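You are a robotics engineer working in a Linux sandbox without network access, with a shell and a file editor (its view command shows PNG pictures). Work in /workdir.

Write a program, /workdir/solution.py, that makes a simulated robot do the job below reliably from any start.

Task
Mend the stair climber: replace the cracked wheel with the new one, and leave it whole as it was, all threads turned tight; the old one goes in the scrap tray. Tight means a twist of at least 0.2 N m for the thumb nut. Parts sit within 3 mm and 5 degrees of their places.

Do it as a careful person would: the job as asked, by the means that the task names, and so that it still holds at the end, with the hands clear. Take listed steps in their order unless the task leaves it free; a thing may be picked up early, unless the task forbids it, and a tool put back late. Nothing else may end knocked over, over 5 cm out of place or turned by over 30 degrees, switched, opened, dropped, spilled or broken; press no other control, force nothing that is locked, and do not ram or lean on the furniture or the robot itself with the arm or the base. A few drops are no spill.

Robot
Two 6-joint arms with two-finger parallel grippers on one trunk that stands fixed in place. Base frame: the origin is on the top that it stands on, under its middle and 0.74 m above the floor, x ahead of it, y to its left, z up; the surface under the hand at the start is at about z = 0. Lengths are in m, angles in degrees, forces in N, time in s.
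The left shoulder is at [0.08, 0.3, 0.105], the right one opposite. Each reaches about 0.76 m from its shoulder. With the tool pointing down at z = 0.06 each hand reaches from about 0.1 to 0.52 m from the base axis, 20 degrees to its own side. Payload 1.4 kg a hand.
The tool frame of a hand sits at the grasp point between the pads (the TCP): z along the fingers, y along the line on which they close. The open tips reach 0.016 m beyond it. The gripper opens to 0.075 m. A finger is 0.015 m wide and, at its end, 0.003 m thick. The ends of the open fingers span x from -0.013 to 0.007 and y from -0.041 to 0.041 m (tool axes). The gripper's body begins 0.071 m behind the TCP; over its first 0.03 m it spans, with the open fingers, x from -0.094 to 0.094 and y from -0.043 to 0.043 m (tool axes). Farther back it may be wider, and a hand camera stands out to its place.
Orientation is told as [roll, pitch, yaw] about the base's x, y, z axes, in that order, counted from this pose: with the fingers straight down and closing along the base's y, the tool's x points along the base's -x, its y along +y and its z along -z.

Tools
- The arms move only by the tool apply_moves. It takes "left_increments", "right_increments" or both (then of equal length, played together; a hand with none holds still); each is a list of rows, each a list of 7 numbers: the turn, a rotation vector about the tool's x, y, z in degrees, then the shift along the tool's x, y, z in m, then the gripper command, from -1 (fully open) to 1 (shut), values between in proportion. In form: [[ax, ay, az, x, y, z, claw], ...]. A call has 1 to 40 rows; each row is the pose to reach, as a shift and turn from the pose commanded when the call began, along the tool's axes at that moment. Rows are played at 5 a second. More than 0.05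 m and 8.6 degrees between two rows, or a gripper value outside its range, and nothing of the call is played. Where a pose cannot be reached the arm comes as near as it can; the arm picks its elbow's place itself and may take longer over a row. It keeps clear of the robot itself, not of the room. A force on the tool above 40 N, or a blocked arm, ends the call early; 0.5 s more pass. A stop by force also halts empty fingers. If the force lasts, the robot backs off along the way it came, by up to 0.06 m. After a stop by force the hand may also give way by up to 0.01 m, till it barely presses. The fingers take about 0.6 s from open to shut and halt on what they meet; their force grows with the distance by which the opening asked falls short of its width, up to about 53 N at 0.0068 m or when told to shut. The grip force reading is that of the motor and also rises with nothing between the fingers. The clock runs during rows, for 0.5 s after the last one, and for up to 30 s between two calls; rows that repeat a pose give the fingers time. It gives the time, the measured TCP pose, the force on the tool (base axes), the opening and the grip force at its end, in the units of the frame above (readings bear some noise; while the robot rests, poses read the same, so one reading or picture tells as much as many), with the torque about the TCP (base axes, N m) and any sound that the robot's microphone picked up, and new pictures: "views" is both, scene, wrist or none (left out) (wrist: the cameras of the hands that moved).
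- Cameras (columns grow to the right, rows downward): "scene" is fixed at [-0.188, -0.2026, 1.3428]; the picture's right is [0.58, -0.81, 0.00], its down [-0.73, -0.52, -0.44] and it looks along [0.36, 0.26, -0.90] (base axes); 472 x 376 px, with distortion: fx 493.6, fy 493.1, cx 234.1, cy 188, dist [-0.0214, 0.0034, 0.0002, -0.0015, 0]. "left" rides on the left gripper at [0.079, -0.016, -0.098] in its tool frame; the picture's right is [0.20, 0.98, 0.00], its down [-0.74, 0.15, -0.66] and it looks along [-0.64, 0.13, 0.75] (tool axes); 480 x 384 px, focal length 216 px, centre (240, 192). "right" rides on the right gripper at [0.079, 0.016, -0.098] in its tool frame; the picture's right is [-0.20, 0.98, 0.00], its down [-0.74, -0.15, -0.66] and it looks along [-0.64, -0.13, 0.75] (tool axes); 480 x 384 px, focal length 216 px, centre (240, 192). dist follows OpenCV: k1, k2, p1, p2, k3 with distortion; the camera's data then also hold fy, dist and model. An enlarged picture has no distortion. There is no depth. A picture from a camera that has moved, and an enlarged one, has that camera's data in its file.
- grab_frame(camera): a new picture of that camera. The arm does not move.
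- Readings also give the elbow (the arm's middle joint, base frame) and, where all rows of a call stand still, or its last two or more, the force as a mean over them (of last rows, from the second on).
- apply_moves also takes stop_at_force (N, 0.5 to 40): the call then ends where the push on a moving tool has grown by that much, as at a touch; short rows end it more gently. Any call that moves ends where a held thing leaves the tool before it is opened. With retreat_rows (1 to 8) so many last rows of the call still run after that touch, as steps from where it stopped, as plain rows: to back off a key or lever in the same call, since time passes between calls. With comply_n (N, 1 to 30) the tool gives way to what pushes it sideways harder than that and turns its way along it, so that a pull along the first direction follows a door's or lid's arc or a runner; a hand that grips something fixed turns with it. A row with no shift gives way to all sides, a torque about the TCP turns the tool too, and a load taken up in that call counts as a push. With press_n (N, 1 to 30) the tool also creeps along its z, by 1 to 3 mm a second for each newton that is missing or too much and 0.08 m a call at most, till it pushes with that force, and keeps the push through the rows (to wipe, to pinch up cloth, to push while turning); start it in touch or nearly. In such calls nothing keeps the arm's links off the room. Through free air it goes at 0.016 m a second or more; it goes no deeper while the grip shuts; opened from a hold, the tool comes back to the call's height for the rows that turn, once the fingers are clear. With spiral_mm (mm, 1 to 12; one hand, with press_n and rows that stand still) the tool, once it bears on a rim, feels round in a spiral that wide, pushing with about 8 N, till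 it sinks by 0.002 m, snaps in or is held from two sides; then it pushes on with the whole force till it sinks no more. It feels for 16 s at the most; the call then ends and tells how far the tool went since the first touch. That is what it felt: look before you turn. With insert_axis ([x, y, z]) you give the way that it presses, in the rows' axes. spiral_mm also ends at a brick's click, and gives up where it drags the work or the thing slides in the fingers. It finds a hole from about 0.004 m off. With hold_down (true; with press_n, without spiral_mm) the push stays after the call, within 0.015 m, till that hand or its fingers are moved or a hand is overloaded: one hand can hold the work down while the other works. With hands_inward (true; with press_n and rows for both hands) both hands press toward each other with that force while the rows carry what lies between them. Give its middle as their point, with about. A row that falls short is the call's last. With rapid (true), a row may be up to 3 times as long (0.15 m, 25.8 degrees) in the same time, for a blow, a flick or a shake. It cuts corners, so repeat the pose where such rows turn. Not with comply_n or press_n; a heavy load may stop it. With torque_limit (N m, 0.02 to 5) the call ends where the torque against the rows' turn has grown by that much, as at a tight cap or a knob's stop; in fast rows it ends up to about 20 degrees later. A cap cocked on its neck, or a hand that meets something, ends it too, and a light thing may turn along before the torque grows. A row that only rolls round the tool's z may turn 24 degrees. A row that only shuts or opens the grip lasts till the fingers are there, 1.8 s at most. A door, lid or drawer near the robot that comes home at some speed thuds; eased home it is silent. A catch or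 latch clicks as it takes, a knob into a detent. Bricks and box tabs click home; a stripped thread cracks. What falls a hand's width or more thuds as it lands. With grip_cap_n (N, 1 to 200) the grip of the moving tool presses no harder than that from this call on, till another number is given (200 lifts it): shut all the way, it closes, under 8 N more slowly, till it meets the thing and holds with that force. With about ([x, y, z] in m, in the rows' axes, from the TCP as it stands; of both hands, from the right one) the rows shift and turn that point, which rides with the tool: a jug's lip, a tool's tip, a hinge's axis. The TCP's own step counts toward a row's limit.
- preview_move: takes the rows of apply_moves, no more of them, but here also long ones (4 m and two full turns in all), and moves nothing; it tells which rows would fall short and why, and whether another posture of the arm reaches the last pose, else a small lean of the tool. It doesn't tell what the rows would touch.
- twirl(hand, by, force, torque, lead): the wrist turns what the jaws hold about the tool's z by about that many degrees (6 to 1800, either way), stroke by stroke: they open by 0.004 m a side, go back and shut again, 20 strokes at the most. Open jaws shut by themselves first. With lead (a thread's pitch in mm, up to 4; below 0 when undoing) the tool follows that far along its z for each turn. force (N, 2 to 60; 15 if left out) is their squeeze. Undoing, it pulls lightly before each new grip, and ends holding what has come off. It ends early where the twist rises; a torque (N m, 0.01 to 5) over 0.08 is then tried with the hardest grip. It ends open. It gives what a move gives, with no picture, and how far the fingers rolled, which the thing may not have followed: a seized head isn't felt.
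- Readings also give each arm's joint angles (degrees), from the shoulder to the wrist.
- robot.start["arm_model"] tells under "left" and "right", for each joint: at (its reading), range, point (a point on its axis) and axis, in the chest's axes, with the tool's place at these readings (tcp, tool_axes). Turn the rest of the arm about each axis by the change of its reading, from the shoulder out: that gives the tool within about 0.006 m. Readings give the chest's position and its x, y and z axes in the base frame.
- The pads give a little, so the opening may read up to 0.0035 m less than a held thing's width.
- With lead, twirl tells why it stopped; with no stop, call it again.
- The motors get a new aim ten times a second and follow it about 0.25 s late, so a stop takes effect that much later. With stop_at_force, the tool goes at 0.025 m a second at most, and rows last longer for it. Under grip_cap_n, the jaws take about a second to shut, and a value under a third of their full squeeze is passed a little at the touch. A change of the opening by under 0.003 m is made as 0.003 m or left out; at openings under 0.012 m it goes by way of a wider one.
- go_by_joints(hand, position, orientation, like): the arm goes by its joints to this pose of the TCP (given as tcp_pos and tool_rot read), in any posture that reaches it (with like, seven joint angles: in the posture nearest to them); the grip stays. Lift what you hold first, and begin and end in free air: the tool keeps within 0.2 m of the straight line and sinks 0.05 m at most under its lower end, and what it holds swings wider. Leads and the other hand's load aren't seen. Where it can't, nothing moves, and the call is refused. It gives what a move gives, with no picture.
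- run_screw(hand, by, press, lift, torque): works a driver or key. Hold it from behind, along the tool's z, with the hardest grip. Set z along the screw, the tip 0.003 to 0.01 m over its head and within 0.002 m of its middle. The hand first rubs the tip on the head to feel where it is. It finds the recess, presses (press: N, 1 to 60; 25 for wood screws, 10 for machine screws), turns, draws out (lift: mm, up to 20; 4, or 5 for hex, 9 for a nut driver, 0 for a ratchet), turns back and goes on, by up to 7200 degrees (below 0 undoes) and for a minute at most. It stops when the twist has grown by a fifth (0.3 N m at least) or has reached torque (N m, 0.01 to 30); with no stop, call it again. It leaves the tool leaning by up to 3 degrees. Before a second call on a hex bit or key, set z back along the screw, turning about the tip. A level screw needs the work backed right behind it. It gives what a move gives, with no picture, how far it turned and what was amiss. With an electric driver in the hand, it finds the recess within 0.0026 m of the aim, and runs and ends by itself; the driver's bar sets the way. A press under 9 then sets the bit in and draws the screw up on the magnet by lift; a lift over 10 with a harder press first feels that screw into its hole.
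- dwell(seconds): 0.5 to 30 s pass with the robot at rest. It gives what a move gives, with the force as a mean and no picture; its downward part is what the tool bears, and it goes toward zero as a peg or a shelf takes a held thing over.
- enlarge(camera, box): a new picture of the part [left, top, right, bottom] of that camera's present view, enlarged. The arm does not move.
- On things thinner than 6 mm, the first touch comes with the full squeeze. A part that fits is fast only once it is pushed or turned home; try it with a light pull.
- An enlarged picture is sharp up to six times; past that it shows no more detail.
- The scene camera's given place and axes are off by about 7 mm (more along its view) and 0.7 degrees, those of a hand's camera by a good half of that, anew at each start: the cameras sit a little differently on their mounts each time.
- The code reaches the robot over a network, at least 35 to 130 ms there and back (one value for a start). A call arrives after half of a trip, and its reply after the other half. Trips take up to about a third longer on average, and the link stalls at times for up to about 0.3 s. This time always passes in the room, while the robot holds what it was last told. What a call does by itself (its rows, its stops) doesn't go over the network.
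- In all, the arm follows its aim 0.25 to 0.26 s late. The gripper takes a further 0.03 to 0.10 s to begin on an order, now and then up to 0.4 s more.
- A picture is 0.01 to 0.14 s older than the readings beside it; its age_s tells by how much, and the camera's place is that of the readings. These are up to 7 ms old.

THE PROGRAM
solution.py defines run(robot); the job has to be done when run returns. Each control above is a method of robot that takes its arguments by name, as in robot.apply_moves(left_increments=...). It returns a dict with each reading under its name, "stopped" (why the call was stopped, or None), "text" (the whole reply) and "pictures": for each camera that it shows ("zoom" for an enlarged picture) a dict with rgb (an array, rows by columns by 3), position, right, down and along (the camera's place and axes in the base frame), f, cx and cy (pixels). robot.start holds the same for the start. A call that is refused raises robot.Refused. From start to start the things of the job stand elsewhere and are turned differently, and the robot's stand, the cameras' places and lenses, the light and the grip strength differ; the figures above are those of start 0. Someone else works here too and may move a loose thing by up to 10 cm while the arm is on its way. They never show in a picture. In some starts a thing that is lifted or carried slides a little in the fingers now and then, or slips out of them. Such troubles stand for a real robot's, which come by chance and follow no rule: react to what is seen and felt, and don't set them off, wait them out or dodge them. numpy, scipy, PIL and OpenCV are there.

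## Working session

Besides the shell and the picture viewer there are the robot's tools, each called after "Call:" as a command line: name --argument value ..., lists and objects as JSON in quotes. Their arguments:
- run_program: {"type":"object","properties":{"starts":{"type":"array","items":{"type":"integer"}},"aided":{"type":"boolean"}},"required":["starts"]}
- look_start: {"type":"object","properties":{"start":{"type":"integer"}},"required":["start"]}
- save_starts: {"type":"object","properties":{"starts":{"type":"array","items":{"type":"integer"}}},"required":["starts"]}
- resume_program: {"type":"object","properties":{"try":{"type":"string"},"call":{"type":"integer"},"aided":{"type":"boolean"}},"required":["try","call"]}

Start 0 reads:
time_s: 0.0
left_tcp_pos: [0.3972, 0.2933, 0.1073]
left_tool_rot: [-0.8, 0.3, 0.2]
left_force: [0.2, -0.5, 0.0]
left_moment: [-0.01, -0.01, 0.0]
left_width: 0.075
left_grasp_force: 0.0
left_joint angles: [0.6, 24.7, 0.0, 78.5, 77.1, 89.2, 0.9]
left_elbow: [0.1899, 0.2989, 0.345]
right_tcp_pos: [0.3988, -0.2944, 0.1242]
right_tool_rot: [0.8, 0.5, -0.3]
right_force: [-0.4, -0.8, 0.6]
right_moment: [0.01, 0.04, -0.02]
right_width: 0.075
right_grasp_force: 0.1
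right_joint angles: [0.5, 25.5, 0.0, 73.6, 81.5, 89.2, 0.8]
right_elbow: [0.1941, -0.299, 0.3429]
chest position: [0.0002, -0.0001, 0.105]
chest axes: [[1.0, 0.0, 0.0], [0.0, 1.0, 0.0], [0.0, 0.0, 1.0]]
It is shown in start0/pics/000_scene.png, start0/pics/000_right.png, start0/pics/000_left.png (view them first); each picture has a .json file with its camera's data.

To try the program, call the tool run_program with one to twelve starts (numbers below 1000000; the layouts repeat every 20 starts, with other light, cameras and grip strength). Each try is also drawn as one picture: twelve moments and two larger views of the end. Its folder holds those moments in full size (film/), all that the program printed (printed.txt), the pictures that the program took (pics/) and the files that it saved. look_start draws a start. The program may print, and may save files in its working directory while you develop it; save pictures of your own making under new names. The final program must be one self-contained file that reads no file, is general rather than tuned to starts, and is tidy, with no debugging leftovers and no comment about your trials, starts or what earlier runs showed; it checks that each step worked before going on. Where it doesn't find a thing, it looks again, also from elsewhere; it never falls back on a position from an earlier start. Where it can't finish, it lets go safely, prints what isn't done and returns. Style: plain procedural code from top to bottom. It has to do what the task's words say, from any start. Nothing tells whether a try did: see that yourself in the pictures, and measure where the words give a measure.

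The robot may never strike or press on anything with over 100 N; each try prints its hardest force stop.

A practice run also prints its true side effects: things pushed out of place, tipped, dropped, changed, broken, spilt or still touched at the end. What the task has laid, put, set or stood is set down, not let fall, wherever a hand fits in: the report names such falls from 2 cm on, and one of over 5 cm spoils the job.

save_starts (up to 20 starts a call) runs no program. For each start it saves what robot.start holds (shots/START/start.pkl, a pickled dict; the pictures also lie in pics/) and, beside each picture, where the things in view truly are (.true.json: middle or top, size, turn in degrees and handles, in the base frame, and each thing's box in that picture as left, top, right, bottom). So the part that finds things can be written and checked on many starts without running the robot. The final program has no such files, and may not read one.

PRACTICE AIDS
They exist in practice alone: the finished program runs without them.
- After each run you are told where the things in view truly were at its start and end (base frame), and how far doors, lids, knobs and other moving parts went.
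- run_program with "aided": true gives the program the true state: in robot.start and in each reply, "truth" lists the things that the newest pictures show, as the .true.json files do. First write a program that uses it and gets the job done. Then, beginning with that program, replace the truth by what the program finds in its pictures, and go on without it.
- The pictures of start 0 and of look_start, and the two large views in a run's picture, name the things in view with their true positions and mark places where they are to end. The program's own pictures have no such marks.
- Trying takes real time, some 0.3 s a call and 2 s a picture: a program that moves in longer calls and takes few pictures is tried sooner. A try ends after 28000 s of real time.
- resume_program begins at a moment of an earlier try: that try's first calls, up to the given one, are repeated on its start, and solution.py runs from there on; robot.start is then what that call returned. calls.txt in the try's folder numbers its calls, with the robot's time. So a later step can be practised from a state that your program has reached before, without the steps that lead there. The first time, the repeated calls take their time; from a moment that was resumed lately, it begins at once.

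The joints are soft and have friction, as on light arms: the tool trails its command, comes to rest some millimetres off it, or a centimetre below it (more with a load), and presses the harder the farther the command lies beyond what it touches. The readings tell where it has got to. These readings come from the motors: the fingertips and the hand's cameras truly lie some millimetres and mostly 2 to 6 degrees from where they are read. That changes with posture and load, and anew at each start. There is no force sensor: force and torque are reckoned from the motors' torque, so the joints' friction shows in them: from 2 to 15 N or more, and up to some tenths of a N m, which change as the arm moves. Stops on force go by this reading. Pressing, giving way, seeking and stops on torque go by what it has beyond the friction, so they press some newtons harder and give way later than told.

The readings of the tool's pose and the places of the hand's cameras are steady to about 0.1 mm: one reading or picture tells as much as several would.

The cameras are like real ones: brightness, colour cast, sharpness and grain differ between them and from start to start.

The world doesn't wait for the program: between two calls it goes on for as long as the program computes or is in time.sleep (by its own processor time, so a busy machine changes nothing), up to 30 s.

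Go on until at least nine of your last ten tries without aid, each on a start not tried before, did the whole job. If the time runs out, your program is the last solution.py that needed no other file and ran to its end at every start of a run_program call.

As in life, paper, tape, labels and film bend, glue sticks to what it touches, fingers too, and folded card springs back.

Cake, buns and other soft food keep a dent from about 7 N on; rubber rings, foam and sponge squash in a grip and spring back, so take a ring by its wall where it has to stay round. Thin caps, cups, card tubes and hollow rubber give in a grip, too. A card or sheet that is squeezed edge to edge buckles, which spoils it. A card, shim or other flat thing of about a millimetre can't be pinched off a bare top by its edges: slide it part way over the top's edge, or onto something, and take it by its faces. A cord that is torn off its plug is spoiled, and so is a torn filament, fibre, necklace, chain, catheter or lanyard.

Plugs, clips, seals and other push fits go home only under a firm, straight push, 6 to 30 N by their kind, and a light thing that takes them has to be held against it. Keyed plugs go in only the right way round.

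```bash
cd /workdir; ls -laR . | head -50; cat start0/pics/*.json; nproc; python3 -V
```

```text
.:
total 16
drwxr-xr-x  4 agent agent 4096 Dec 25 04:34 .
drwxr-xr-x 22 root  root  4096 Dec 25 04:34 ..
drwxr-xr-x  2 agent agent 4096 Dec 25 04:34 pics
drwxr-xr-x  3 agent agent 4096 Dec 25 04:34 start0

./pics:
total 8
drwxr-xr-x 2 agent agent 4096 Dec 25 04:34 .
drwxr-xr-x 4 agent agent 4096 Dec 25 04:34 ..

./start0:
total 12
drwxr-xr-x 3 agent agent 4096 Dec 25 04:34 .
drwxr-xr-x 4 agent agent 4096 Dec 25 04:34 ..
drwxr-xr-x 2 agent agent 4096 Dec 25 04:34 pics

./start0/pics:
total 864
drwxr-xr-x 2 agent agent   4096 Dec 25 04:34 .
drwxr-xr-x 3 agent agent   4096 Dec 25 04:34 ..
-rw-r--r-- 1 agent agent    197 Jan  1  1970 000_left.json
-rw-r--r-- 1 agent agent 257443 Jan  1  1970 000_left.png
-rw-r--r-- 1 agent agent    197 Jan  1  1970 000_right.json
-rw-r--r-- 1 agent agent 282778 Jan  1  1970 000_right.png
-rw-r--r-- 1 agent agent    277 Jan  1  1970 000_scene.json
-rw-r--r-- 1 agent agent 316833 Jan  1  1970 000_scene.png
{"position": [0.3198, 0.2783, 0.2056], "right": [-0.2075, 0.9782, -0.012], "down": [0.7414, 0.1652, 0.6504], "along": [0.6381, 0.126, -0.7595], "f": 216.4, "cx": 240.0, "cy": 192.0, "age_s": 0.045}{"position": [0.3209, -0.2794, 0.2238], "right": [0.2082, 0.978, 0.0121], "down": [0.7434, -0.1662, 0.648], "along": [0.6356, -0.126, -0.7616], "f": 216.4, "cx": 240.0, "cy": 192.0, "age_s": 0.035}{"position": [-0.188, -0.2026, 1.3428], "right": [0.5805, -0.8143, 0.0], "down": [-0.7313, -0.5213, -0.4399], "along": [0.3582, 0.2553, -0.898], "f": 493.6, "cx": 234.1, "cy": 188.0, "fy": 493.1, "dist": [-0.0214, 0.0034, 0.0002, -0.0015, 0], "model": "radial", "age_s": 0.051}2
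Python 3.13.15
```

View /workdir/start0/pics/000_scene.png

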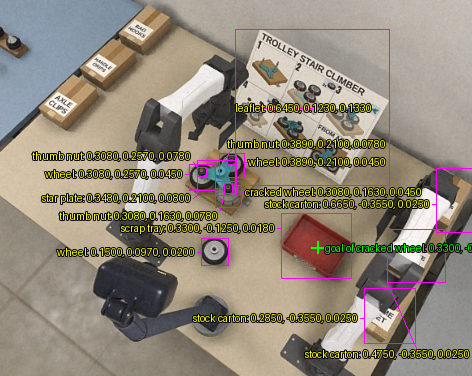

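View /workdir/start0/pics/000_right.png

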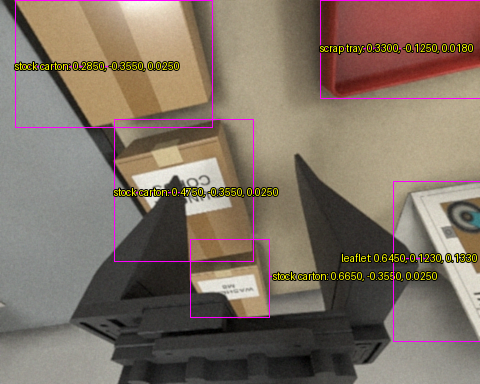

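View /workdir/start0/pics/000_left.png

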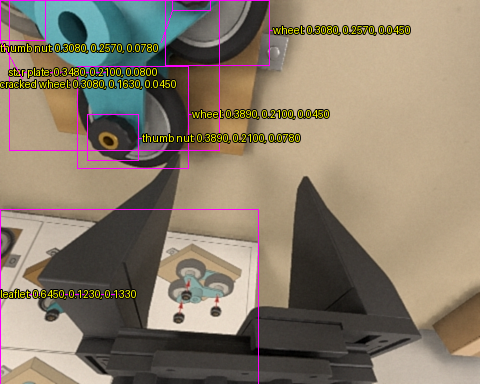

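Call:
save_starts --starts '[0,1,2,3,4,5,6,7,8,9,10,11,12,13,14,15,16,17,18,19]'

```text
shots/0: start.pkl, pics/000_scene.true.json, pics/000_right.true.json, pics/000_left.true.json
shots/1: start.pkl, pics/000_scene.true.json, pics/000_right.true.json, pics/000_left.true.json
shots/2: start.pkl, pics/000_scene.true.json, pics/000_right.true.json, pics/000_left.true.json
shots/3: start.pkl, pics/000_scene.true.json, pics/000_right.true.json, pics/000_left.true.json
shots/4: start.pkl, pics/000_scene.true.json, pics/000_right.true.json, pics/000_left.true.json
shots/5: start.pkl, pics/000_scene.true.json, pics/000_right.true.json, pics/000_left.true.json
shots/6: start.pkl, pics/000_scene.true.json, pics/000_right.true.json, pics/000_left.true.json
shots/7: start.pkl, pics/000_scene.true.json, pics/000_right.true.json, pics/000_left.true.json
shots/8: start.pkl, pics/000_scene.true.json, pics/000_right.true.json, pics/000_left.true.json
shots/9: start.pkl, pics/000_scene.true.json, pics/000_right.true.json, pics/000_left.true.json
shots/10: start.pkl, pics/000_scene.true.json, pics/000_right.true.json, pics/000_left.true.json
shots/11: start.pkl, pics/000_scene.true.json, pics/000_right.true.json, pics/000_left.true.json
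shots/12: start.pkl, pics/000_scene.true.json, pics/000_right.true.json, pics/000_left.true.json
shots/13: start.pkl, pics/000_scene.true.json, pics/000_right.true.json, pics/000_left.true.json
shots/14: start.pkl, pics/000_scene.true.json, pics/000_right.true.json, pics/000_left.true.json
shots/15: start.pkl, pics/000_scene.true.json, pics/000_right.true.json, pics/000_left.true.json
shots/16: start.pkl, pics/000_scene.true.json, pics/000_right.true.json, pics/000_left.true.json
shots/17: start.pkl, pics/000_scene.true.json, pics/000_right.true.json, pics/000_left.true.json
shots/18: start.pkl, pics/000_scene.true.json, pics/000_right.true.json, pics/000_left.true.json
shots/19: start.pkl, pics/000_scene.true.json, pics/000_right.true.json, pics/000_left.true.json
```

Call:
look_start --start 1

```text
time_s: 0.0
left_tcp_pos: [0.3977, 0.2936, 0.117]
left_tool_rot: [-0.7, 0.1, 0.1]
left_force: [0.1, 0.5, 0.5]
left_moment: [-0.04, 0.0, -0.03]
left_width: 0.075
left_grasp_force: 0.0
left_joint angles: [0.6, 24.7, 0.0, 76.2, 79.2, 89.3, 0.7]
left_elbow: [0.19, 0.2991, 0.345]
right_tcp_pos: [0.3976, -0.2938, 0.1249]
right_tool_rot: [0.7, 0.7, -0.1]
right_force: [0.1, 0.3, -0.2]
right_moment: [0.0, 0.01, 0.02]
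right_width: 0.075
right_grasp_force: 0.1
right_joint angles: [0.6, 25.4, 0.0, 73.6, 81.7, 89.3, 0.7]
right_elbow: [0.193, -0.2989, 0.3438]
chest position: [-0.0, -0.0, 0.105]
chest axes: [[1.0, 0.0, 0.0], [0.0, 1.0, 0.0], [0.0, 0.0, 1.0]]
pictures: runs/002_start1/pics/000_scene.png, runs/002_start1/pics/000_right.png, runs/002_start1/pics/000_left.png
```

```bash
cd /workdir; ls shots/0 shots/0/pics; cat shots/0/pics/000_scene.true.json; echo; python3 -c "
import pickle
d=pickle.load(open('shots/0/start.pkl','rb'))
for k,v in d.items():
    if k=='pictures':
        for c,p in v.items(): print(c,{a:(b if a!='rgb' else b.shape) for a,b in p.items()})
    else: print(k,repr(v))
"; pip list 2>/dev/null; free -g
```

```text
shots/0:
pics
start.pkl

shots/0/pics:
000_left.json
000_left.png
000_left.true.json
000_right.json
000_right.png
000_right.true.json
000_scene.json
000_scene.png
000_scene.true.json
{"time_s": 0.0, "things": [{"name": "wheel", "centre": [0.15, 0.097, 0.02], "size": [0.076, 0.076, 0.04], "yaw": 31.0, "tilt": 0, "foot_top_z": [0.0, 0.04], "box": [201, 238, 228, 265]}, {"name": "wheel", "centre": [0.389, 0.21, 0.045], "size": [0.076, 0.076, 0.04], "yaw": -90.0, "tilt": 0, "foot_top_z": [0.025, 0.065], "box": [219, 153, 244, 177]}, {"name": "wheel", "centre": [0.308, 0.257, 0.045], "size": [0.076, 0.076, 0.04], "yaw": -90.0, "tilt": 0, "foot_top_z": [0.025, 0.065], "box": [189, 164, 215, 190]}, {"name": "star plate", "centre": [0.348, 0.21, 0.08], "size": [0.122, 0.108, 0.027], "yaw": -90.0, "tilt": 0, "foot_top_z": [0.066, 0.093], "box": [197, 160, 236, 195]}, {"name": "thumb nut", "centre": [0.389, 0.21, 0.078], "size": [0.026, 0.026, 0.015], "yaw": -90.0, "tilt": 0, "foot_top_z": [0.071, 0.086], "box": [227, 155, 236, 164]}, {"name": "thumb nut", "centre":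 [0.308, 0.257, 0.078], "size": [0.026, 0.026, 0.015], "yaw": -90.0, "tilt": 0, "foot_top_z": [0.071, 0.086], "box": [197, 167, 206, 176]}, {"name": "thumb nut", "centre": [0.308, 0.163, 0.078], "size": [0.026, 0.026, 0.015], "yaw": -90.0, "tilt": 0, "foot_top_z": [0.071, 0.086], "box": [224, 183, 232, 193]}, {"name": "cracked wheel", "centre": [0.308, 0.163, 0.045], "size": [0.076, 0.076, 0.04], "yaw": -90.0, "tilt": 0, "foot_top_z": [0.025, 0.065], "box": [215, 181, 241, 207]}, {"name": "scrap tray", "top": [0.33, -0.125, 0.004], "size": [0.148, 0.108], "yaw": -90.0}, {"name": "stock carton", "centre": [0.475, -0.355, 0.025], "size": [0.1, 0.16, 0.05], "yaw": -89.0, "tilt": 0, "foot_top_z": [0.0, 0.05], "box": [387, 229, 445, 282]}, {"name": "stock carton", "centre": [0.285, -0.355, 0.025], "size": [0.1, 0.16, 0.05], "yaw": -91.0, "tilt": 0, "foot_top_z": [0.0, 0.05], "box": [364, 288, 415, 343]}, {"name": "scrap tray", "centre": [0.33, -0.125, 0.018], "size": [0.16, 0.12, 0.035], "yaw": -90.0, "tilt": 0, "foot_top_z": [0.0, 0.035], "box": [281, 213, 351, 278]}, {"name": "stock carton", "centre": [0.665, -0.355, 0.025], "size": [0.1, 0.16, 0.05], "yaw": -91.0, "tilt": 0, "foot_top_z": [0.0, 0.05], "box": [436, 168, 472, 232]}, {"name": "leaflet", "centre": [0.645, 0.123, 0.133], "size": [0.42, 0.193, 0.265], "yaw": -91.0, "tilt": 0, "foot_top_z": [0.0, 0.265], "box": [235, 29, 389, 185]}]}
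stopped None
text 'time_s: 0.0\nleft_tcp_pos: [0.3972, 0.2933, 0.1073]\nleft_tool_rot: [-0.8, 0.3, 0.2]\nleft_force: [0.2, -0.5, 0.0]\nleft_moment: [-0.01, -0.01, 0.0]\nleft_width: 0.075\nleft_grasp_force: 0.0\nleft_joint angles: [0.6, 24.7, 0.0, 78.5, 77.1, 89.2, 0.9]\nleft_elbow: [0.1899, 0.2989, 0.345]\nright_tcp_pos: [0.3988, -0.2944, 0.1242]\nright_tool_rot: [0.8, 0.5, -0.3]\nright_force: [-0.4, -0.8, 0.6]\nright_moment: [0.01, 0.04, -0.02]\nright_width: 0.075\nright_grasp_force: 0.1\nright_joint angles: [0.5, 25.5, 0.0, 73.6, 81.5, 89.2, 0.8]\nright_elbow: [0.1941, -0.299, 0.3429]\nchest position: [0.0002, -0.0001, 0.105]\nchest axes: [[1.0, 0.0, 0.0], [0.0, 1.0, 0.0], [0.0, 0.0, 1.0]]'
time_s 0.0
left_tcp_pos [0.3972, 0.2933, 0.1073]
left_tool_rot [-0.8, 0.3, 0.2]
left_force [0.2, -0.5, 0.0]
left_moment [-0.01, -0.01, 0.0]
left_width 0.075
left_grasp_force 0.0
left_joint angles [0.6, 24.7, 0.0, 78.5, 77.1, 89.2, 0.9]
left_elbow [0.1899, 0.2989, 0.345]
right_tcp_pos [0.3988, -0.2944, 0.1242]
right_tool_rot [0.8, 0.5, -0.3]
right_force [-0.4, -0.8, 0.6]
right_moment [0.01, 0.04, -0.02]
right_width 0.075
right_grasp_force 0.1
right_joint angles [0.5, 25.5, 0.0, 73.6, 81.5, 89.2, 0.8]
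right_elbow [0.1941, -0.299, 0.3429]
chest position [0.0002, -0.0001, 0.105]
chest axes [[1.0, 0.0, 0.0], [0.0, 1.0, 0.0], [0.0, 0.0, 1.0]]
scene {'position': array([-0.188 , -0.2026,  1.3428]), 'right': array([ 0.5805, -0.8143,  0.    ]), 'down': array([-0.7313, -0.5213, -0.4399]), 'along': array([ 0.3582,  0.2553, -0.898 ]), 'f': 493.6, 'cx': 234.1, 'cy': 188.0, 'fy': 493.1, 'dist': array([-0.0214,  0.0034,  0.0002, -0.0015,  0.    ]), 'model': 'radial', 'age_s': 0.051, 'rgb': (376, 472, 3)}
right {'position': array([ 0.3209, -0.2794,  0.2238]), 'right': array([0.2082, 0.978 , 0.0121]), 'down': array([ 0.7434, -0.1662,  0.648 ]), 'along': array([ 0.6356, -0.126 , -0.7616]), 'f': 216.4, 'cx': 240.0, 'cy': 192.0, 'age_s': 0.035, 'rgb': (384, 480, 3)}
left {'position': array([0.3198, 0.2783, 0.2056]), 'right': array([-0.2075,  0.9782, -0.012 ]), 'down': array([0.7414, 0.1652, 0.6504]), 'along': array([ 0.6381,  0.126 , -0.7595]), 'f': 216.4, 'cx': 240.0, 'cy': 192.0, 'age_s': 0.045, 'rgb': (384, 480, 3)}
arm_model {'left': {'at': [0.62, 24.72, 0.0, 78.48, 77.13, 89.18, 0.87], 'range': [[-148.0, 173.0], [-88.0, 118.0], [0.0, 0.0], [2.0, 175.0], [-88.0, 88.0], [2.0, 178.0], [-118.0, 118.0]], 'point': [[0.06, 0.3, -0.0409], [0.08, 0.2998, 0.0], [0.08, 0.2998, 0.0], [0.1904, 0.2986, 0.2398], [0.4426, 0.2958, 0.2423], [0.4817, 0.2954, 0.1681], [0.442, 0.2953, 0.133]], 'axis': [[0.0, 0.0, -1.0], [0.0109, 0.9999, 0.0], [0.0, 0.0, 0.0], [0.0109, 0.9999, 0.0], [0.0109, 0.9999, 0.0], [0.9999, -0.0109, -0.0057], [0.0059, 0.0142, 0.9999]], 'slides': [False, False, False, False, False, False, False], 'tcp': [0.3972, 0.2933, 0.0023], 'tool_axes': [[-1.0, -0.0043, 0.0059], [-0.0044, 0.9999, -0.0141], [-0.0059, -0.0142, -0.9999]]}, 'right': {'at': [0.49, 25.48, 0.0, 73.56, 81.47, 89.23,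 0.81], 'range': [[-148.0, 173.0], [-88.0, 118.0], [0.0, 0.0], [2.0, 175.0], [-88.0, 88.0], [2.0, 178.0], [-118.0, 118.0]], 'point': [[0.06, -0.3, -0.0409], [0.08, -0.2998, 0.0], [0.08, -0.2998, 0.0], [0.1936, -0.2988, 0.2384], [0.4449, -0.2967, 0.2591], [0.4838, -0.2964, 0.1848], [0.444, -0.2963, 0.1498]], 'axis': [[0.0, 0.0, 1.0], [-0.0085, 1.0, 0.0], [0.0, 0.0, 0.0], [-0.0085, 1.0, 0.0], [-0.0085, 1.0, 0.0], [-0.9999, -0.0085, 0.0088], [-0.0089, 0.0133, -0.9999]], 'slides': [False, False, False, False, False, False, False], 'tcp': [0.3988, -0.2943, 0.0192], 'tool_axes': [[-0.9999, 0.0056, 0.009], [0.0058, 0.9999, 0.0133], [-0.0089, 0.0133, -0.9999]]}}
               total        used        free      shared  buff/cache   available
Mem:               3           0           3           0           0           3
Swap:              0           0           0
```

```bash
cd /workdir; mkdir -p tmp; cat > sheet.py <<'E'
import pickle,numpy as np,cv2
ims=[]
for s in range(20):
    d=pickle.load(open(f'shots/{s}/start.pkl','rb'))
    im=d['pictures']['scene']['rgb'].copy()
    im=cv2.resize(im,(472,376))
    cv2.putText(im,str(s),(5,25),0,0.8,(255,255,0),2)
    ims.append(im)
for k in range(2):
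  a=ims[k*12:k*12+12]
  while len(a)<12:a.append(a[0]*0)
  cv2.imwrite(f'tmp/sheet{k}.png',np.vstack([np.hstack(a[i*4:i*4+4]) for i in range(3)])[:,:,::-1])
E
python3 sheet.py
```

```text
(no output)
```

View /workdir/tmp/sheet0.png

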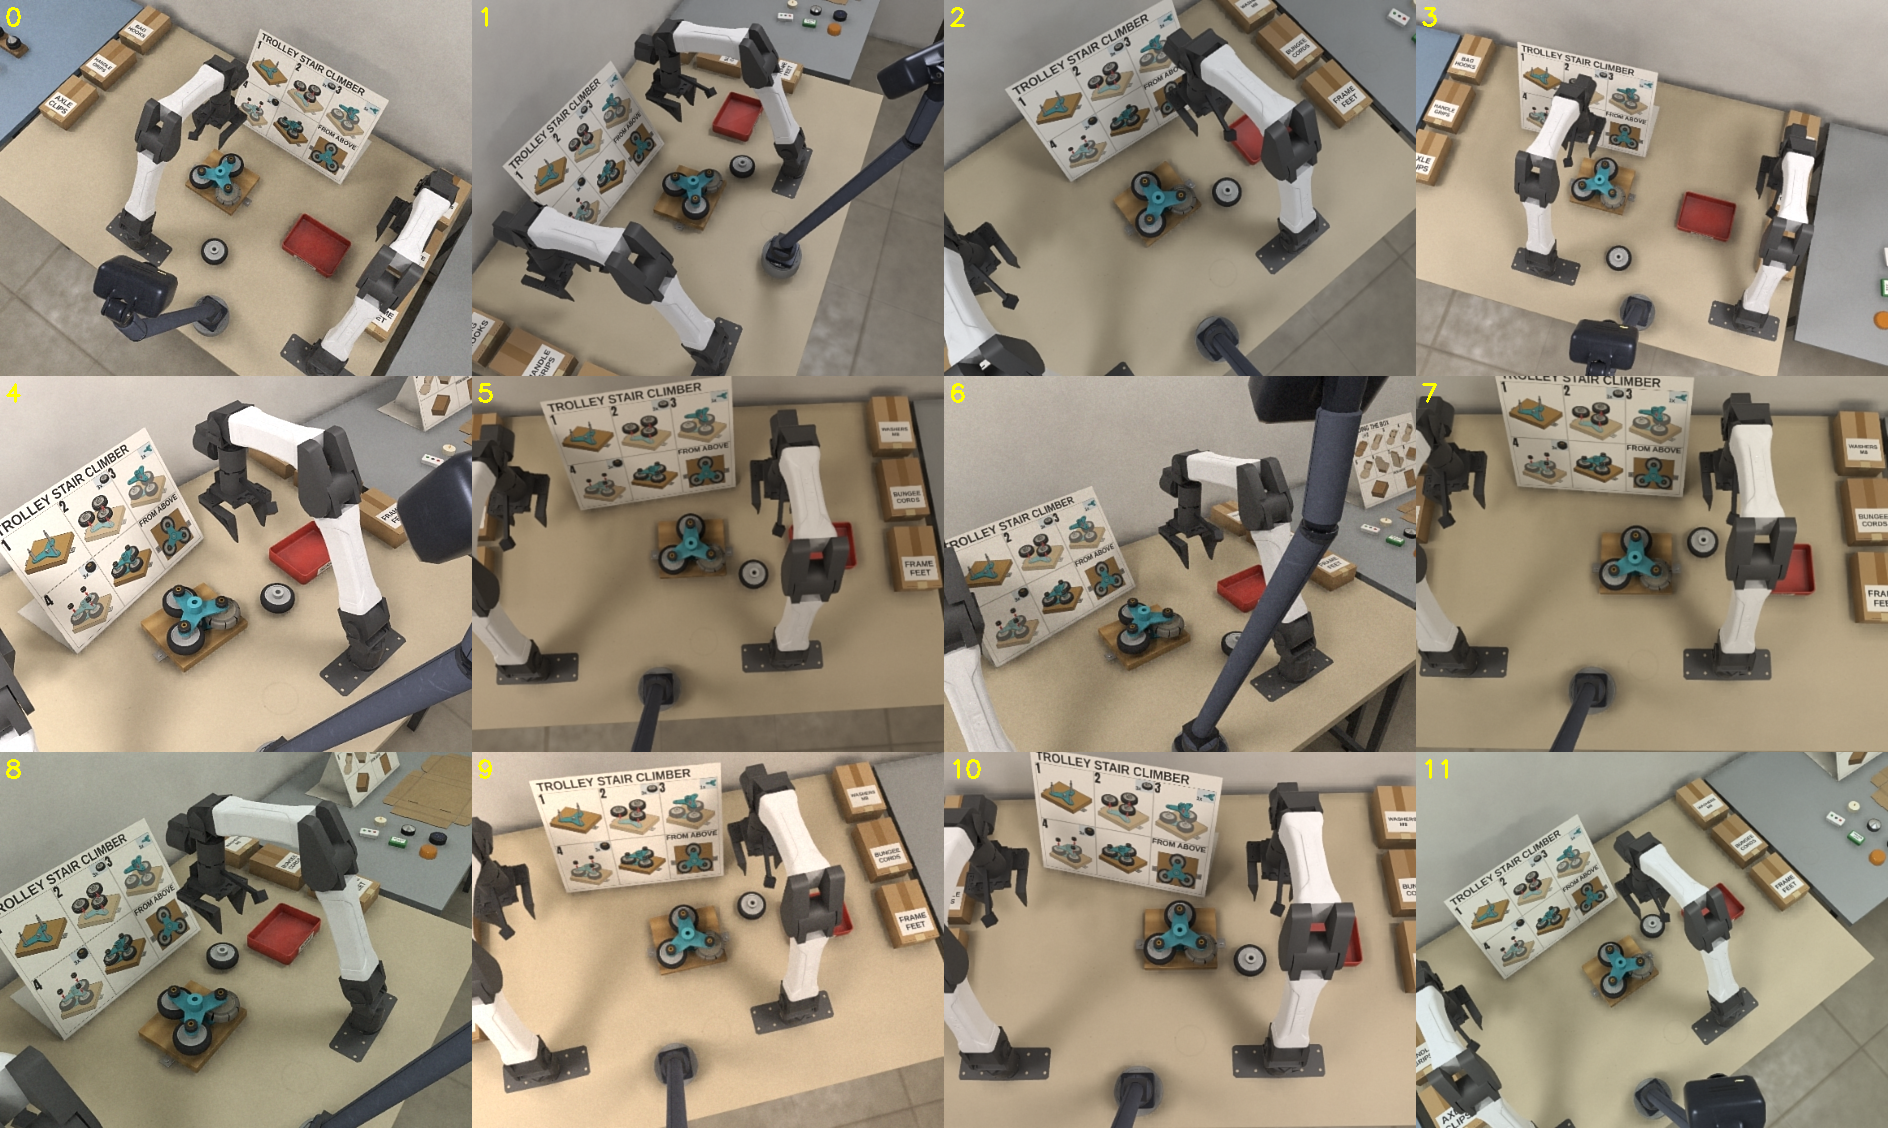

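View /workdir/tmp/sheet1.png

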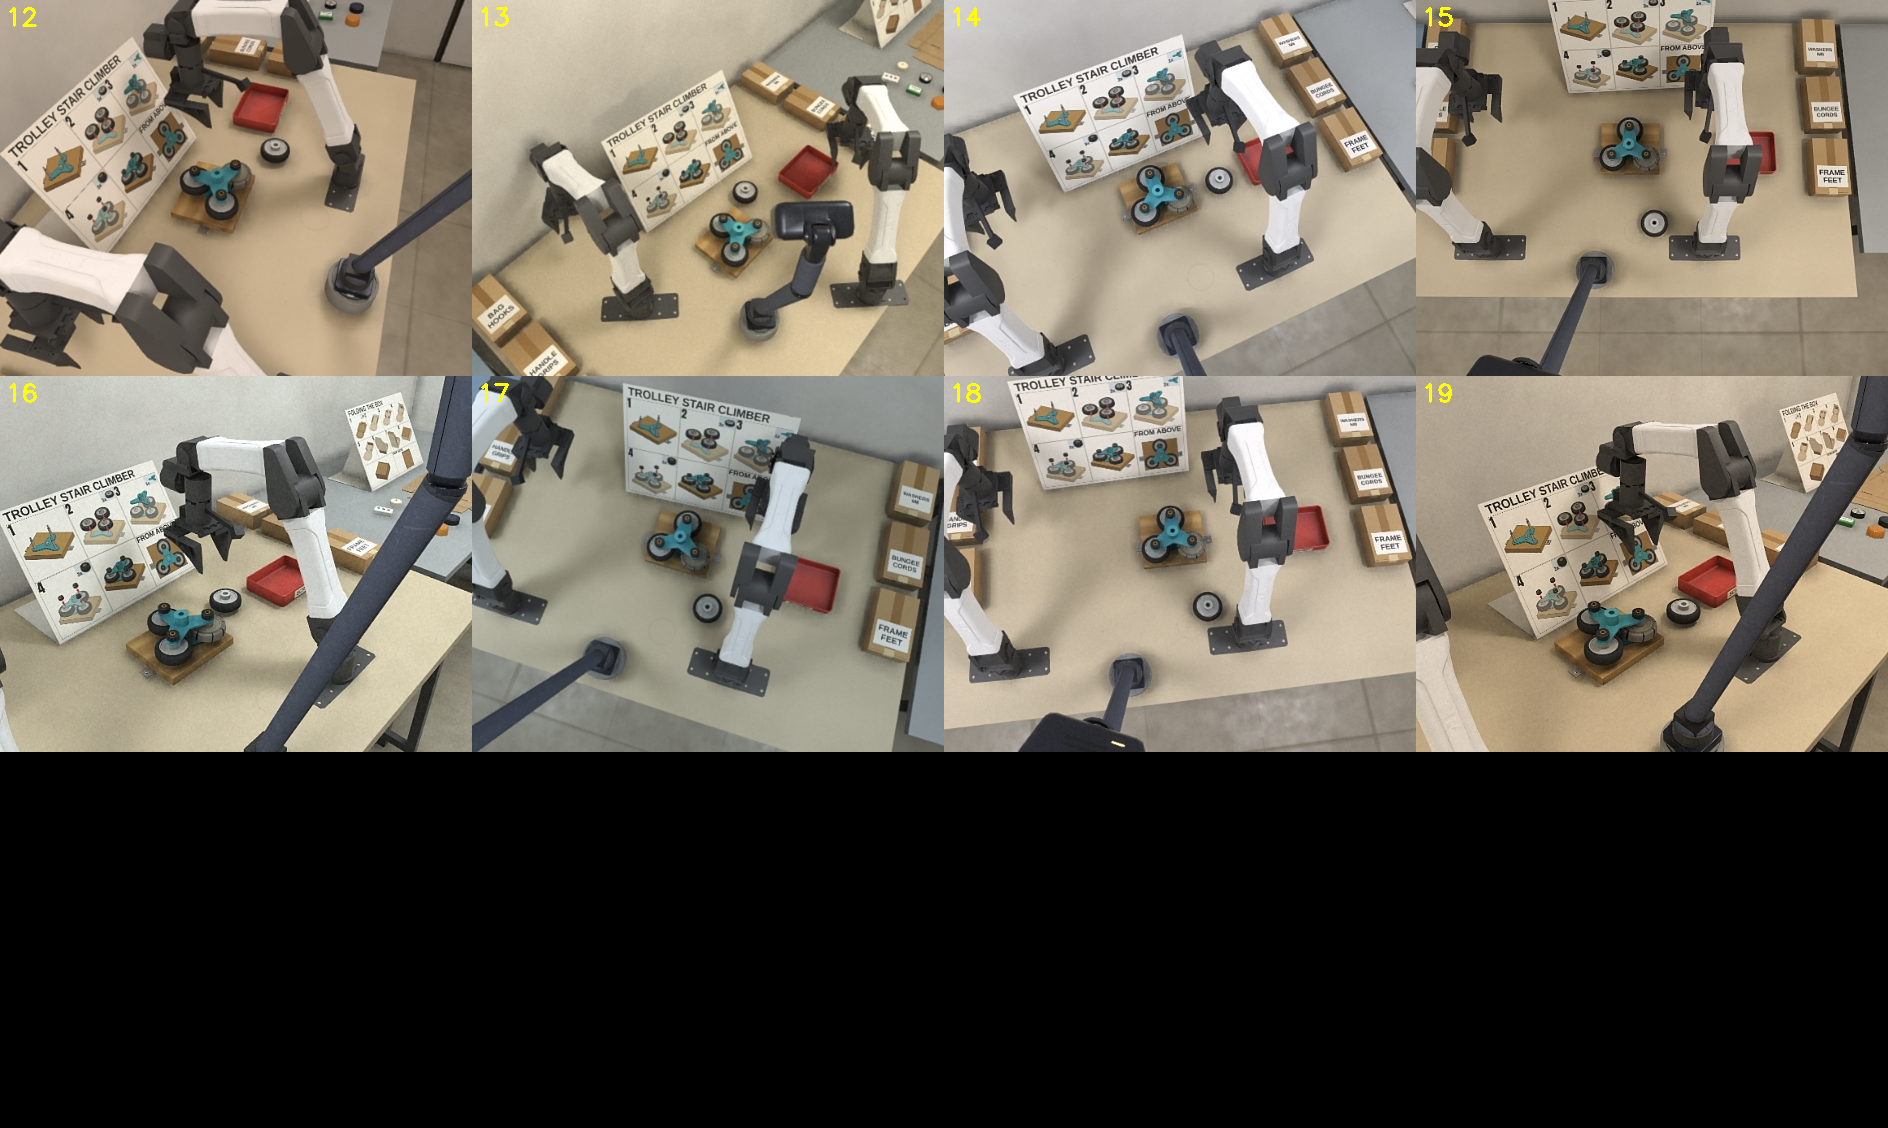

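```bash
cd /workdir; python3 -c "
import json,pickle
for s in range(20):
    d=json.load(open(f'shots/{s}/pics/000_scene.true.json'))
    p=pickle.load(open(f'shots/{s}/start.pkl','rb'))
    print('==',s,p['pictures']['scene']['position'],p['pictures']['scene']['f'],p['left_tcp_pos'],p['right_tcp_pos'],p['chest position'])
    for t in d['things']:
        if t['name'] in('stock carton',) or 'top' in t: continue
        print('  ',t['name'],t['centre'],t['size'],t['yaw'])
" | head -150; python3 -c "import numpy,scipy,cv2;print(numpy.__version__,scipy.__version__,cv2.__version__)"; python3 -c "import matplotlib"; python3 -c "import mujoco"; which gcc g++
```

```text
== 0 [-0.188  -0.2026  1.3428] 493.6 [0.3972, 0.2933, 0.1073] [0.3988, -0.2944, 0.1242] [0.0002, -0.0001, 0.105]
   wheel [0.15, 0.097, 0.02] [0.076, 0.076, 0.04] 31.0
   wheel [0.389, 0.21, 0.045] [0.076, 0.076, 0.04] -90.0
   wheel [0.308, 0.257, 0.045] [0.076, 0.076, 0.04] -90.0
   star plate [0.348, 0.21, 0.08] [0.122, 0.108, 0.027] -90.0
   thumb nut [0.389, 0.21, 0.078] [0.026, 0.026, 0.015] -90.0
   thumb nut [0.308, 0.257, 0.078] [0.026, 0.026, 0.015] -90.0
   thumb nut [0.308, 0.163, 0.078] [0.026, 0.026, 0.015] -90.0
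   cracked wheel [0.308, 0.163, 0.045] [0.076, 0.076, 0.04] -90.0
   scrap tray [0.33, -0.125, 0.018] [0.16, 0.12, 0.035] -90.0
   leaflet [0.645, 0.123, 0.133] [0.42, 0.193, 0.265] -91.0
== 1 [-0.062   0.6142  1.1609] 493.6 [0.3977, 0.2936, 0.117] [0.3976, -0.2938, 0.1249] [-0.0, -0.0, 0.105]
   wheel [0.197, -0.24, 0.02] [0.076, 0.076, 0.04] -98.0
   wheel [0.339, -0.09, 0.045] [0.076, 0.076, 0.04] -90.0
   wheel [0.258, -0.043, 0.045] [0.076, 0.076, 0.04] -90.0
   star plate [0.298, -0.09, 0.08] [0.122, 0.108, 0.027] -90.0
   thumb nut [0.339, -0.09, 0.078] [0.026, 0.026, 0.015] -90.0
   thumb nut [0.258, -0.043, 0.078] [0.026, 0.026, 0.015] -90.0
   thumb nut [0.258, -0.137, 0.078] [0.026, 0.026, 0.015] -90.0
   cracked wheel [0.258, -0.137, 0.045] [0.076, 0.076, 0.04] -90.0
   scrap tray [0.28, -0.425, 0.018] [0.16, 0.12, 0.035] -90.0
   leaflet [0.57, -0.043, 0.133] [0.42, 0.193, 0.265] -96.0
== 2 [0.1    0.0226 1.0549] 427.1 [0.3973, 0.2937, 0.1172] [0.397, -0.2945, 0.125] [-0.0001, -0.0001, 0.1051]
   wheel [0.256, -0.244, 0.02] [0.076, 0.076, 0.04] -130.0
   wheel [0.389, -0.09, 0.045] [0.076, 0.076, 0.04] -90.0
   wheel [0.308, -0.043, 0.045] [0.076, 0.076, 0.04] -90.0
   star plate [0.348, -0.09, 0.08] [0.122, 0.108, 0.027] -90.0
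   thumb nut [0.389, -0.09, 0.078] [0.026, 0.026, 0.015] -90.0
   thumb nut [0.308, -0.043, 0.078] [0.026, 0.026, 0.015] -90.0
   thumb nut [0.308, -0.137, 0.078] [0.026, 0.026, 0.015] -90.0
   cracked wheel [0.308, -0.137, 0.045] [0.076, 0.076, 0.04] -90.0
   scrap tray [0.33, -0.425, 0.018] [0.16, 0.12, 0.035] -90.0
   leaflet [0.611, -0.163, 0.133] [0.42, 0.193, 0.265] -94.0
== 3 [-0.135  -0.0664  1.4429] 493.6 [0.3973, 0.2938, 0.1176] [0.3979, -0.2942, 0.1245] [0.0, 0.0, 0.105]
   wheel [0.137, 0.095, 0.02] [0.076, 0.076, 0.04] 0.0
   wheel [0.389, 0.21, 0.045] [0.076, 0.076, 0.04] -90.0
   wheel [0.308, 0.257, 0.045] [0.076, 0.076, 0.04] -90.0
   star plate [0.348, 0.21, 0.08] [0.122, 0.108, 0.027] -90.0
   thumb nut [0.389, 0.21, 0.078] [0.026, 0.026, 0.015] -90.0
   thumb nut [0.308, 0.257, 0.078] [0.026, 0.026, 0.015] -90.0
   thumb nut [0.308, 0.163, 0.078] [0.026, 0.026, 0.015] -90.0
   cracked wheel [0.308, 0.163, 0.045] [0.076, 0.076, 0.04] -90.0
   leaflet [0.57, 0.32, 0.133] [0.42, 0.193, 0.265] -89.0
   scrap tray [0.33, -0.125, 0.018] [0.16, 0.12, 0.035] -90.0
   remote [0.355, -0.687, 0.008] [0.058, 0.034, 0.016] 15.0
   battery [0.26, -0.687, 0.009] [0.052, 0.034, 0.017] 9.0
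== 4 [-0.1968  0.2564  0.8477] 493.6 [0.398, 0.2941, 0.1162] [0.3987, -0.2943, 0.1246] [-0.0, -0.0001, 0.1052]
   wheel [0.275, -0.266, 0.02] [0.076, 0.076, 0.04] 58.0
   wheel [0.389, -0.09, 0.045] [0.076, 0.076, 0.04] -90.0
   wheel [0.308, -0.043, 0.045] [0.076, 0.076, 0.04] -90.0
   star plate [0.348, -0.09, 0.08] [0.122, 0.108, 0.027] -90.0
   thumb nut [0.389, -0.09, 0.078] [0.026, 0.026, 0.015] -90.0
   thumb nut [0.308, -0.043, 0.078] [0.026, 0.026, 0.015] -90.0
   thumb nut [0.308, -0.137, 0.078] [0.026, 0.026, 0.015] -90.0
   cracked wheel [0.308, -0.137, 0.045] [0.076, 0.076, 0.04] -90.0
   scrap tray [0.33, -0.425, 0.018] [0.16, 0.12, 0.035] -90.0
   leaflet [0.59, -0.049, 0.133] [0.42, 0.193, 0.265] -76.0
== 5 [ 0.0446 -0.1166  1.0532] 420.7 [0.3975, 0.294, 0.1172] [0.3982, -0.2936, 0.1247] [0.0002, -0.0002, 0.105]
   wheel [0.266, -0.243, 0.02] [0.076, 0.076, 0.04] -114.0
   wheel [0.389, -0.09, 0.045] [0.076, 0.076, 0.04] -90.0
   wheel [0.308, -0.043, 0.045] [0.076, 0.076, 0.04] -90.0
   star plate [0.348, -0.09, 0.08] [0.122, 0.108, 0.027] -90.0
   thumb nut [0.389, -0.09, 0.078] [0.026, 0.026, 0.015] -90.0
   thumb nut [0.308, -0.043, 0.078] [0.026, 0.026, 0.015] -90.0
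   thumb nut [0.308, -0.137, 0.078] [0.026, 0.026, 0.015] -90.0
   cracked wheel [0.308, -0.137, 0.045] [0.076, 0.076, 0.04] -90.0
   scrap tray [0.33, -0.425, 0.018] [0.16, 0.12, 0.035] -90.0
   leaflet [0.587, 0.004, 0.133] [0.42, 0.193, 0.265] -83.0
== 6 [-0.363   0.2897  0.7263] 444.1 [0.397, 0.2938, 0.1174] [0.3979, -0.294, 0.125] [-0.0001, -0.0001, 0.105]
   wheel [0.181, -0.243, 0.02] [0.076, 0.076, 0.04] 170.0
   wheel [0.389, -0.09, 0.045] [0.076, 0.076, 0.04] -90.0
   wheel [0.308, -0.043, 0.045] [0.076, 0.076, 0.04] -90.0
   star plate [0.348, -0.09, 0.08] [0.122, 0.108, 0.027] -90.0
   thumb nut [0.389, -0.09, 0.078] [0.026, 0.026, 0.015] -90.0
   thumb nut [0.308, -0.043, 0.078] [0.026, 0.026, 0.015] -90.0
   thumb nut [0.308, -0.137, 0.078] [0.026, 0.026, 0.015] -90.0
   cracked wheel [0.308, -0.137, 0.045] [0.076, 0.076, 0.04] -90.0
   scrap tray [0.33, -0.425, 0.018] [0.16, 0.12, 0.035] -90.0
   leaflet [0.585, 0.048, 0.133] [0.42, 0.193, 0.265] -78.0
== 7 [-0.0061 -0.121   1.0422] 449.8 [0.3978, 0.2941, 0.1165] [0.398, -0.2945, 0.1239] [-0.0, 0.0001, 0.105]
   wheel [0.346, -0.249, 0.02] [0.076, 0.076, 0.04] -6.0
   wheel [0.339, -0.09, 0.045] [0.076, 0.076, 0.04] -90.0
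   wheel [0.258, -0.043, 0.045] [0.076, 0.076, 0.04] -90.0
   star plate [0.298, -0.09, 0.08] [0.122, 0.108, 0.027] -90.0
   thumb nut [0.339, -0.09, 0.078] [0.026, 0.026, 0.015] -90.0
   thumb nut [0.258, -0.043, 0.078] [0.026, 0.026, 0.015] -90.0
   thumb nut [0.258, -0.137, 0.078] [0.026, 0.026, 0.015] -90.0
   cracked wheel [0.258, -0.137, 0.045] [0.076, 0.076, 0.04] -90.0
   scrap tray [0.28, -0.425, 0.018] [0.16, 0.12, 0.035] -90.0
   leaflet [0.581, 0.001, 0.133] [0.42, 0.193, 0.265] -94.0
== 8 [-0.0962  0.3783  0.826 ] 493.6 [0.3967, 0.2938, 0.1178] [0.3973, -0.2942, 0.1251] [-0.0, -0.0001, 0.1048]
   wheel [0.406, -0.274, 0.02] [0.076, 0.076, 0.04] 144.0
   wheel [0.389, -0.09, 0.045] [0.076, 0.076, 0.04] -90.0
   wheel [0.308, -0.043, 0.045] [0.076, 0.076, 0.04] -90.0
   star plate [0.348, -0.09, 0.08] [0.122, 0.108, 0.027] -90.0
   thumb nut [0.389, -0.09, 0.078] [0.026, 0.026, 0.015] -90.0
   thumb nut [0.308, -0.043, 0.078] [0.026, 0.026, 0.015] -90.0
   thumb nut [0.308, -0.137, 0.078] [0.026, 0.026, 0.015] -90.0
   cracked wheel [0.308, -0.137, 0.045] [0.076, 0.076, 0.04] -90.0
   scrap tray [0.33, -0.425, 0.018] [0.16, 0.12, 0.035] -90.0
   leaflet [0.621, -0.126, 0.133] [0.42, 0.193, 0.265] -93.0
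== 9 [-0.0298 -0.0464  1.033 ] 422.4 [0.3977, 0.2938, 0.1162] [0.3985, -0.2948, 0.1246] [-0.0, 0.0001, 0.1051]
   wheel [0.346, -0.271, 0.02] [0.076, 0.076, 0.04] 69.0
   wheel [0.339, -0.09, 0.045] [0.076, 0.076, 0.04] -90.0
   wheel [0.258, -0.043, 0.045] [0.076, 0.076, 0.04] -90.0
   star plate [0.298, -0.09, 0.08] [0.122, 0.108, 0.027] -90.0
   thumb nut [0.339, -0.09, 0.078] [0.026, 0.026, 0.015] -90.0
   thumb nut [0.258, -0.043, 0.078] [0.026, 0.026, 0.015] -90.0
   thumb nut [0.258, -0.137, 0.078] [0.026, 0.026, 0.015] -90.0
   cracked wheel [0.258, -0.137, 0.045] [0.076, 0.076, 0.04] -90.0
   scrap tray [0.28, -0.425, 0.018] [0.16, 0.12, 0.035] -90.0
   leaflet [0.57, -0.023, 0.133] [0.42, 0.193, 0.265] -96.0
== 10 [-0.0309 -0.107   1.0208] 451.2 [0.3974, 0.2935, 0.1172] [0.3974, -0.2949, 0.1246] [0.0002, -0.0, 0.1051]
   wheel [0.285, -0.25, 0.02] [0.076, 0.076, 0.04] -53.0
   wheel [0.389, -0.09, 0.045] [0.076, 0.076, 0.04] -90.0
   wheel [0.308, -0.043, 0.045] [0.076, 0.076, 0.04] -90.0
   star plate [0.348, -0.09, 0.08] [0.122, 0.108, 0.027] -90.0
   thumb nut [0.389, -0.09, 0.078] [0.026, 0.026, 0.015] -90.0
   thumb nut [0.308, -0.043, 0.078] [0.026, 0.026, 0.015] -90.0
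   thumb nut [0.308, -0.137, 0.078] [0.026, 0.026, 0.015] -90.0
   cracked wheel [0.308, -0.137, 0.045] [0.076, 0.076, 0.04] -90.0
   scrap tray [0.33, -0.425, 0.018] [0.16, 0.12, 0.035] -90.0
   leaflet [0.595, 0.033, 0.133] [0.42, 0.193, 0.265] -103.0
== 11 [-0.1193  0.0988  1.3593] 493.6 [0.3973, 0.2945, 0.1174] [0.3977, -0.2947, 0.1252] [0.0001, 0.0001, 0.105]
   wheel [0.399, -0.298, 0.02] [0.076, 0.076, 0.04] 66.0
   wheel [0.389, -0.14, 0.045] [0.076, 0.076, 0.04] -90.0
   wheel [0.308, -0.093, 0.045] [0.076, 0.076, 0.04] -90.0
   star plate [0.348, -0.14, 0.08] [0.122, 0.108, 0.027] -90.0
   thumb nut [0.389, -0.14, 0.078] [0.026, 0.026, 0.015] -90.0
   thumb nut [0.308, -0.093, 0.078] [0.026, 0.026, 0.015] -90.0
   thumb nut [0.308, -0.187, 0.078] [0.026, 0.026, 0.015] -90.0
   cracked wheel [0.308, -0.187, 0.045] [0.076, 0.076, 0.04] -90.0
   scrap tray [0.33, -0.475, 0.018] [0.16, 0.12, 0.035] -90.0
   leaflet [0.633, -0.059, 0.133] [0.42, 0.193, 0.265] -86.0
== 12 [0.062  0.4862 0.837 ] 452.4 [0.3983, 0.2949, 0.1171] [0.3978, -0.295, 0.1242] [-0.0002, 0.0001, 0.1049]
   wheel [0.247, -0.32, 0.02] [0.076, 0.076, 0.04] -72.0
   wheel [0.389, -0.14, 0.045] [0.076, 0.076, 0.04] -90.0
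   wheel [0.308, -0.093, 0.045] [0.076, 0.076, 0.04] -90.0
   star plate [0.348, -0.14, 0.08] [0.122, 0.108, 0.027] -90.0
   thumb nut [0.389, -0.14, 0.078] [0.026, 0.026, 0.015] -90.0
   thumb nut [0.308, -0.093, 0.078] [0.026, 0.026, 0.015] -90.0
   thumb nut [0.308, -0.187, 0.078] [0.026, 0.026, 0.015] -90.0
   cracked wheel [0.308, -0.187, 0.045] [0.076, 0.076, 0.04] -90.0
   scrap tray [0.33, -0.475, 0.018] [0.16, 0.12, 0.035] -90.0
   leaflet [0.58, -0.118, 0.133] [0.42, 0.193, 0.265] -96.0
== 13 [-0.4561  0.1502  1.2091] 493.6 [0.2378, 0.4583, 0.1173] [0.3977, -0.2943, 0.1244] [-0.0, -0.0001, 0.105]
   wheel [0.396, -0.007, 0.02] [0.076, 0.076, 0.04] -1.0
   wheel [0.268, 0.07, 0.045] [0.076, 0.076, 0.04] -45.0
   wheel [0.178, 0.046, 0.045] [0.076, 0.076, 0.04] -45.0
   star plate [0.239, 0.041, 0.08] [0.122, 0.108, 0.027] -45.0
2.3.5 1.16.1 4.12.0Traceback (most recent call last):
  File "<string>", line 1, in <module>
    import matplotlib
ModuleNotFoundError: No module named 'matplotlib'
which: no gcc in (/usr/local/sbin:/usr/local/bin:/usr/sbin:/usr/bin:/sbin:/bin)
which: no g++ in (/usr/local/sbin:/usr/local/bin:/usr/sbin:/usr/bin:/sbin:/bin)
```

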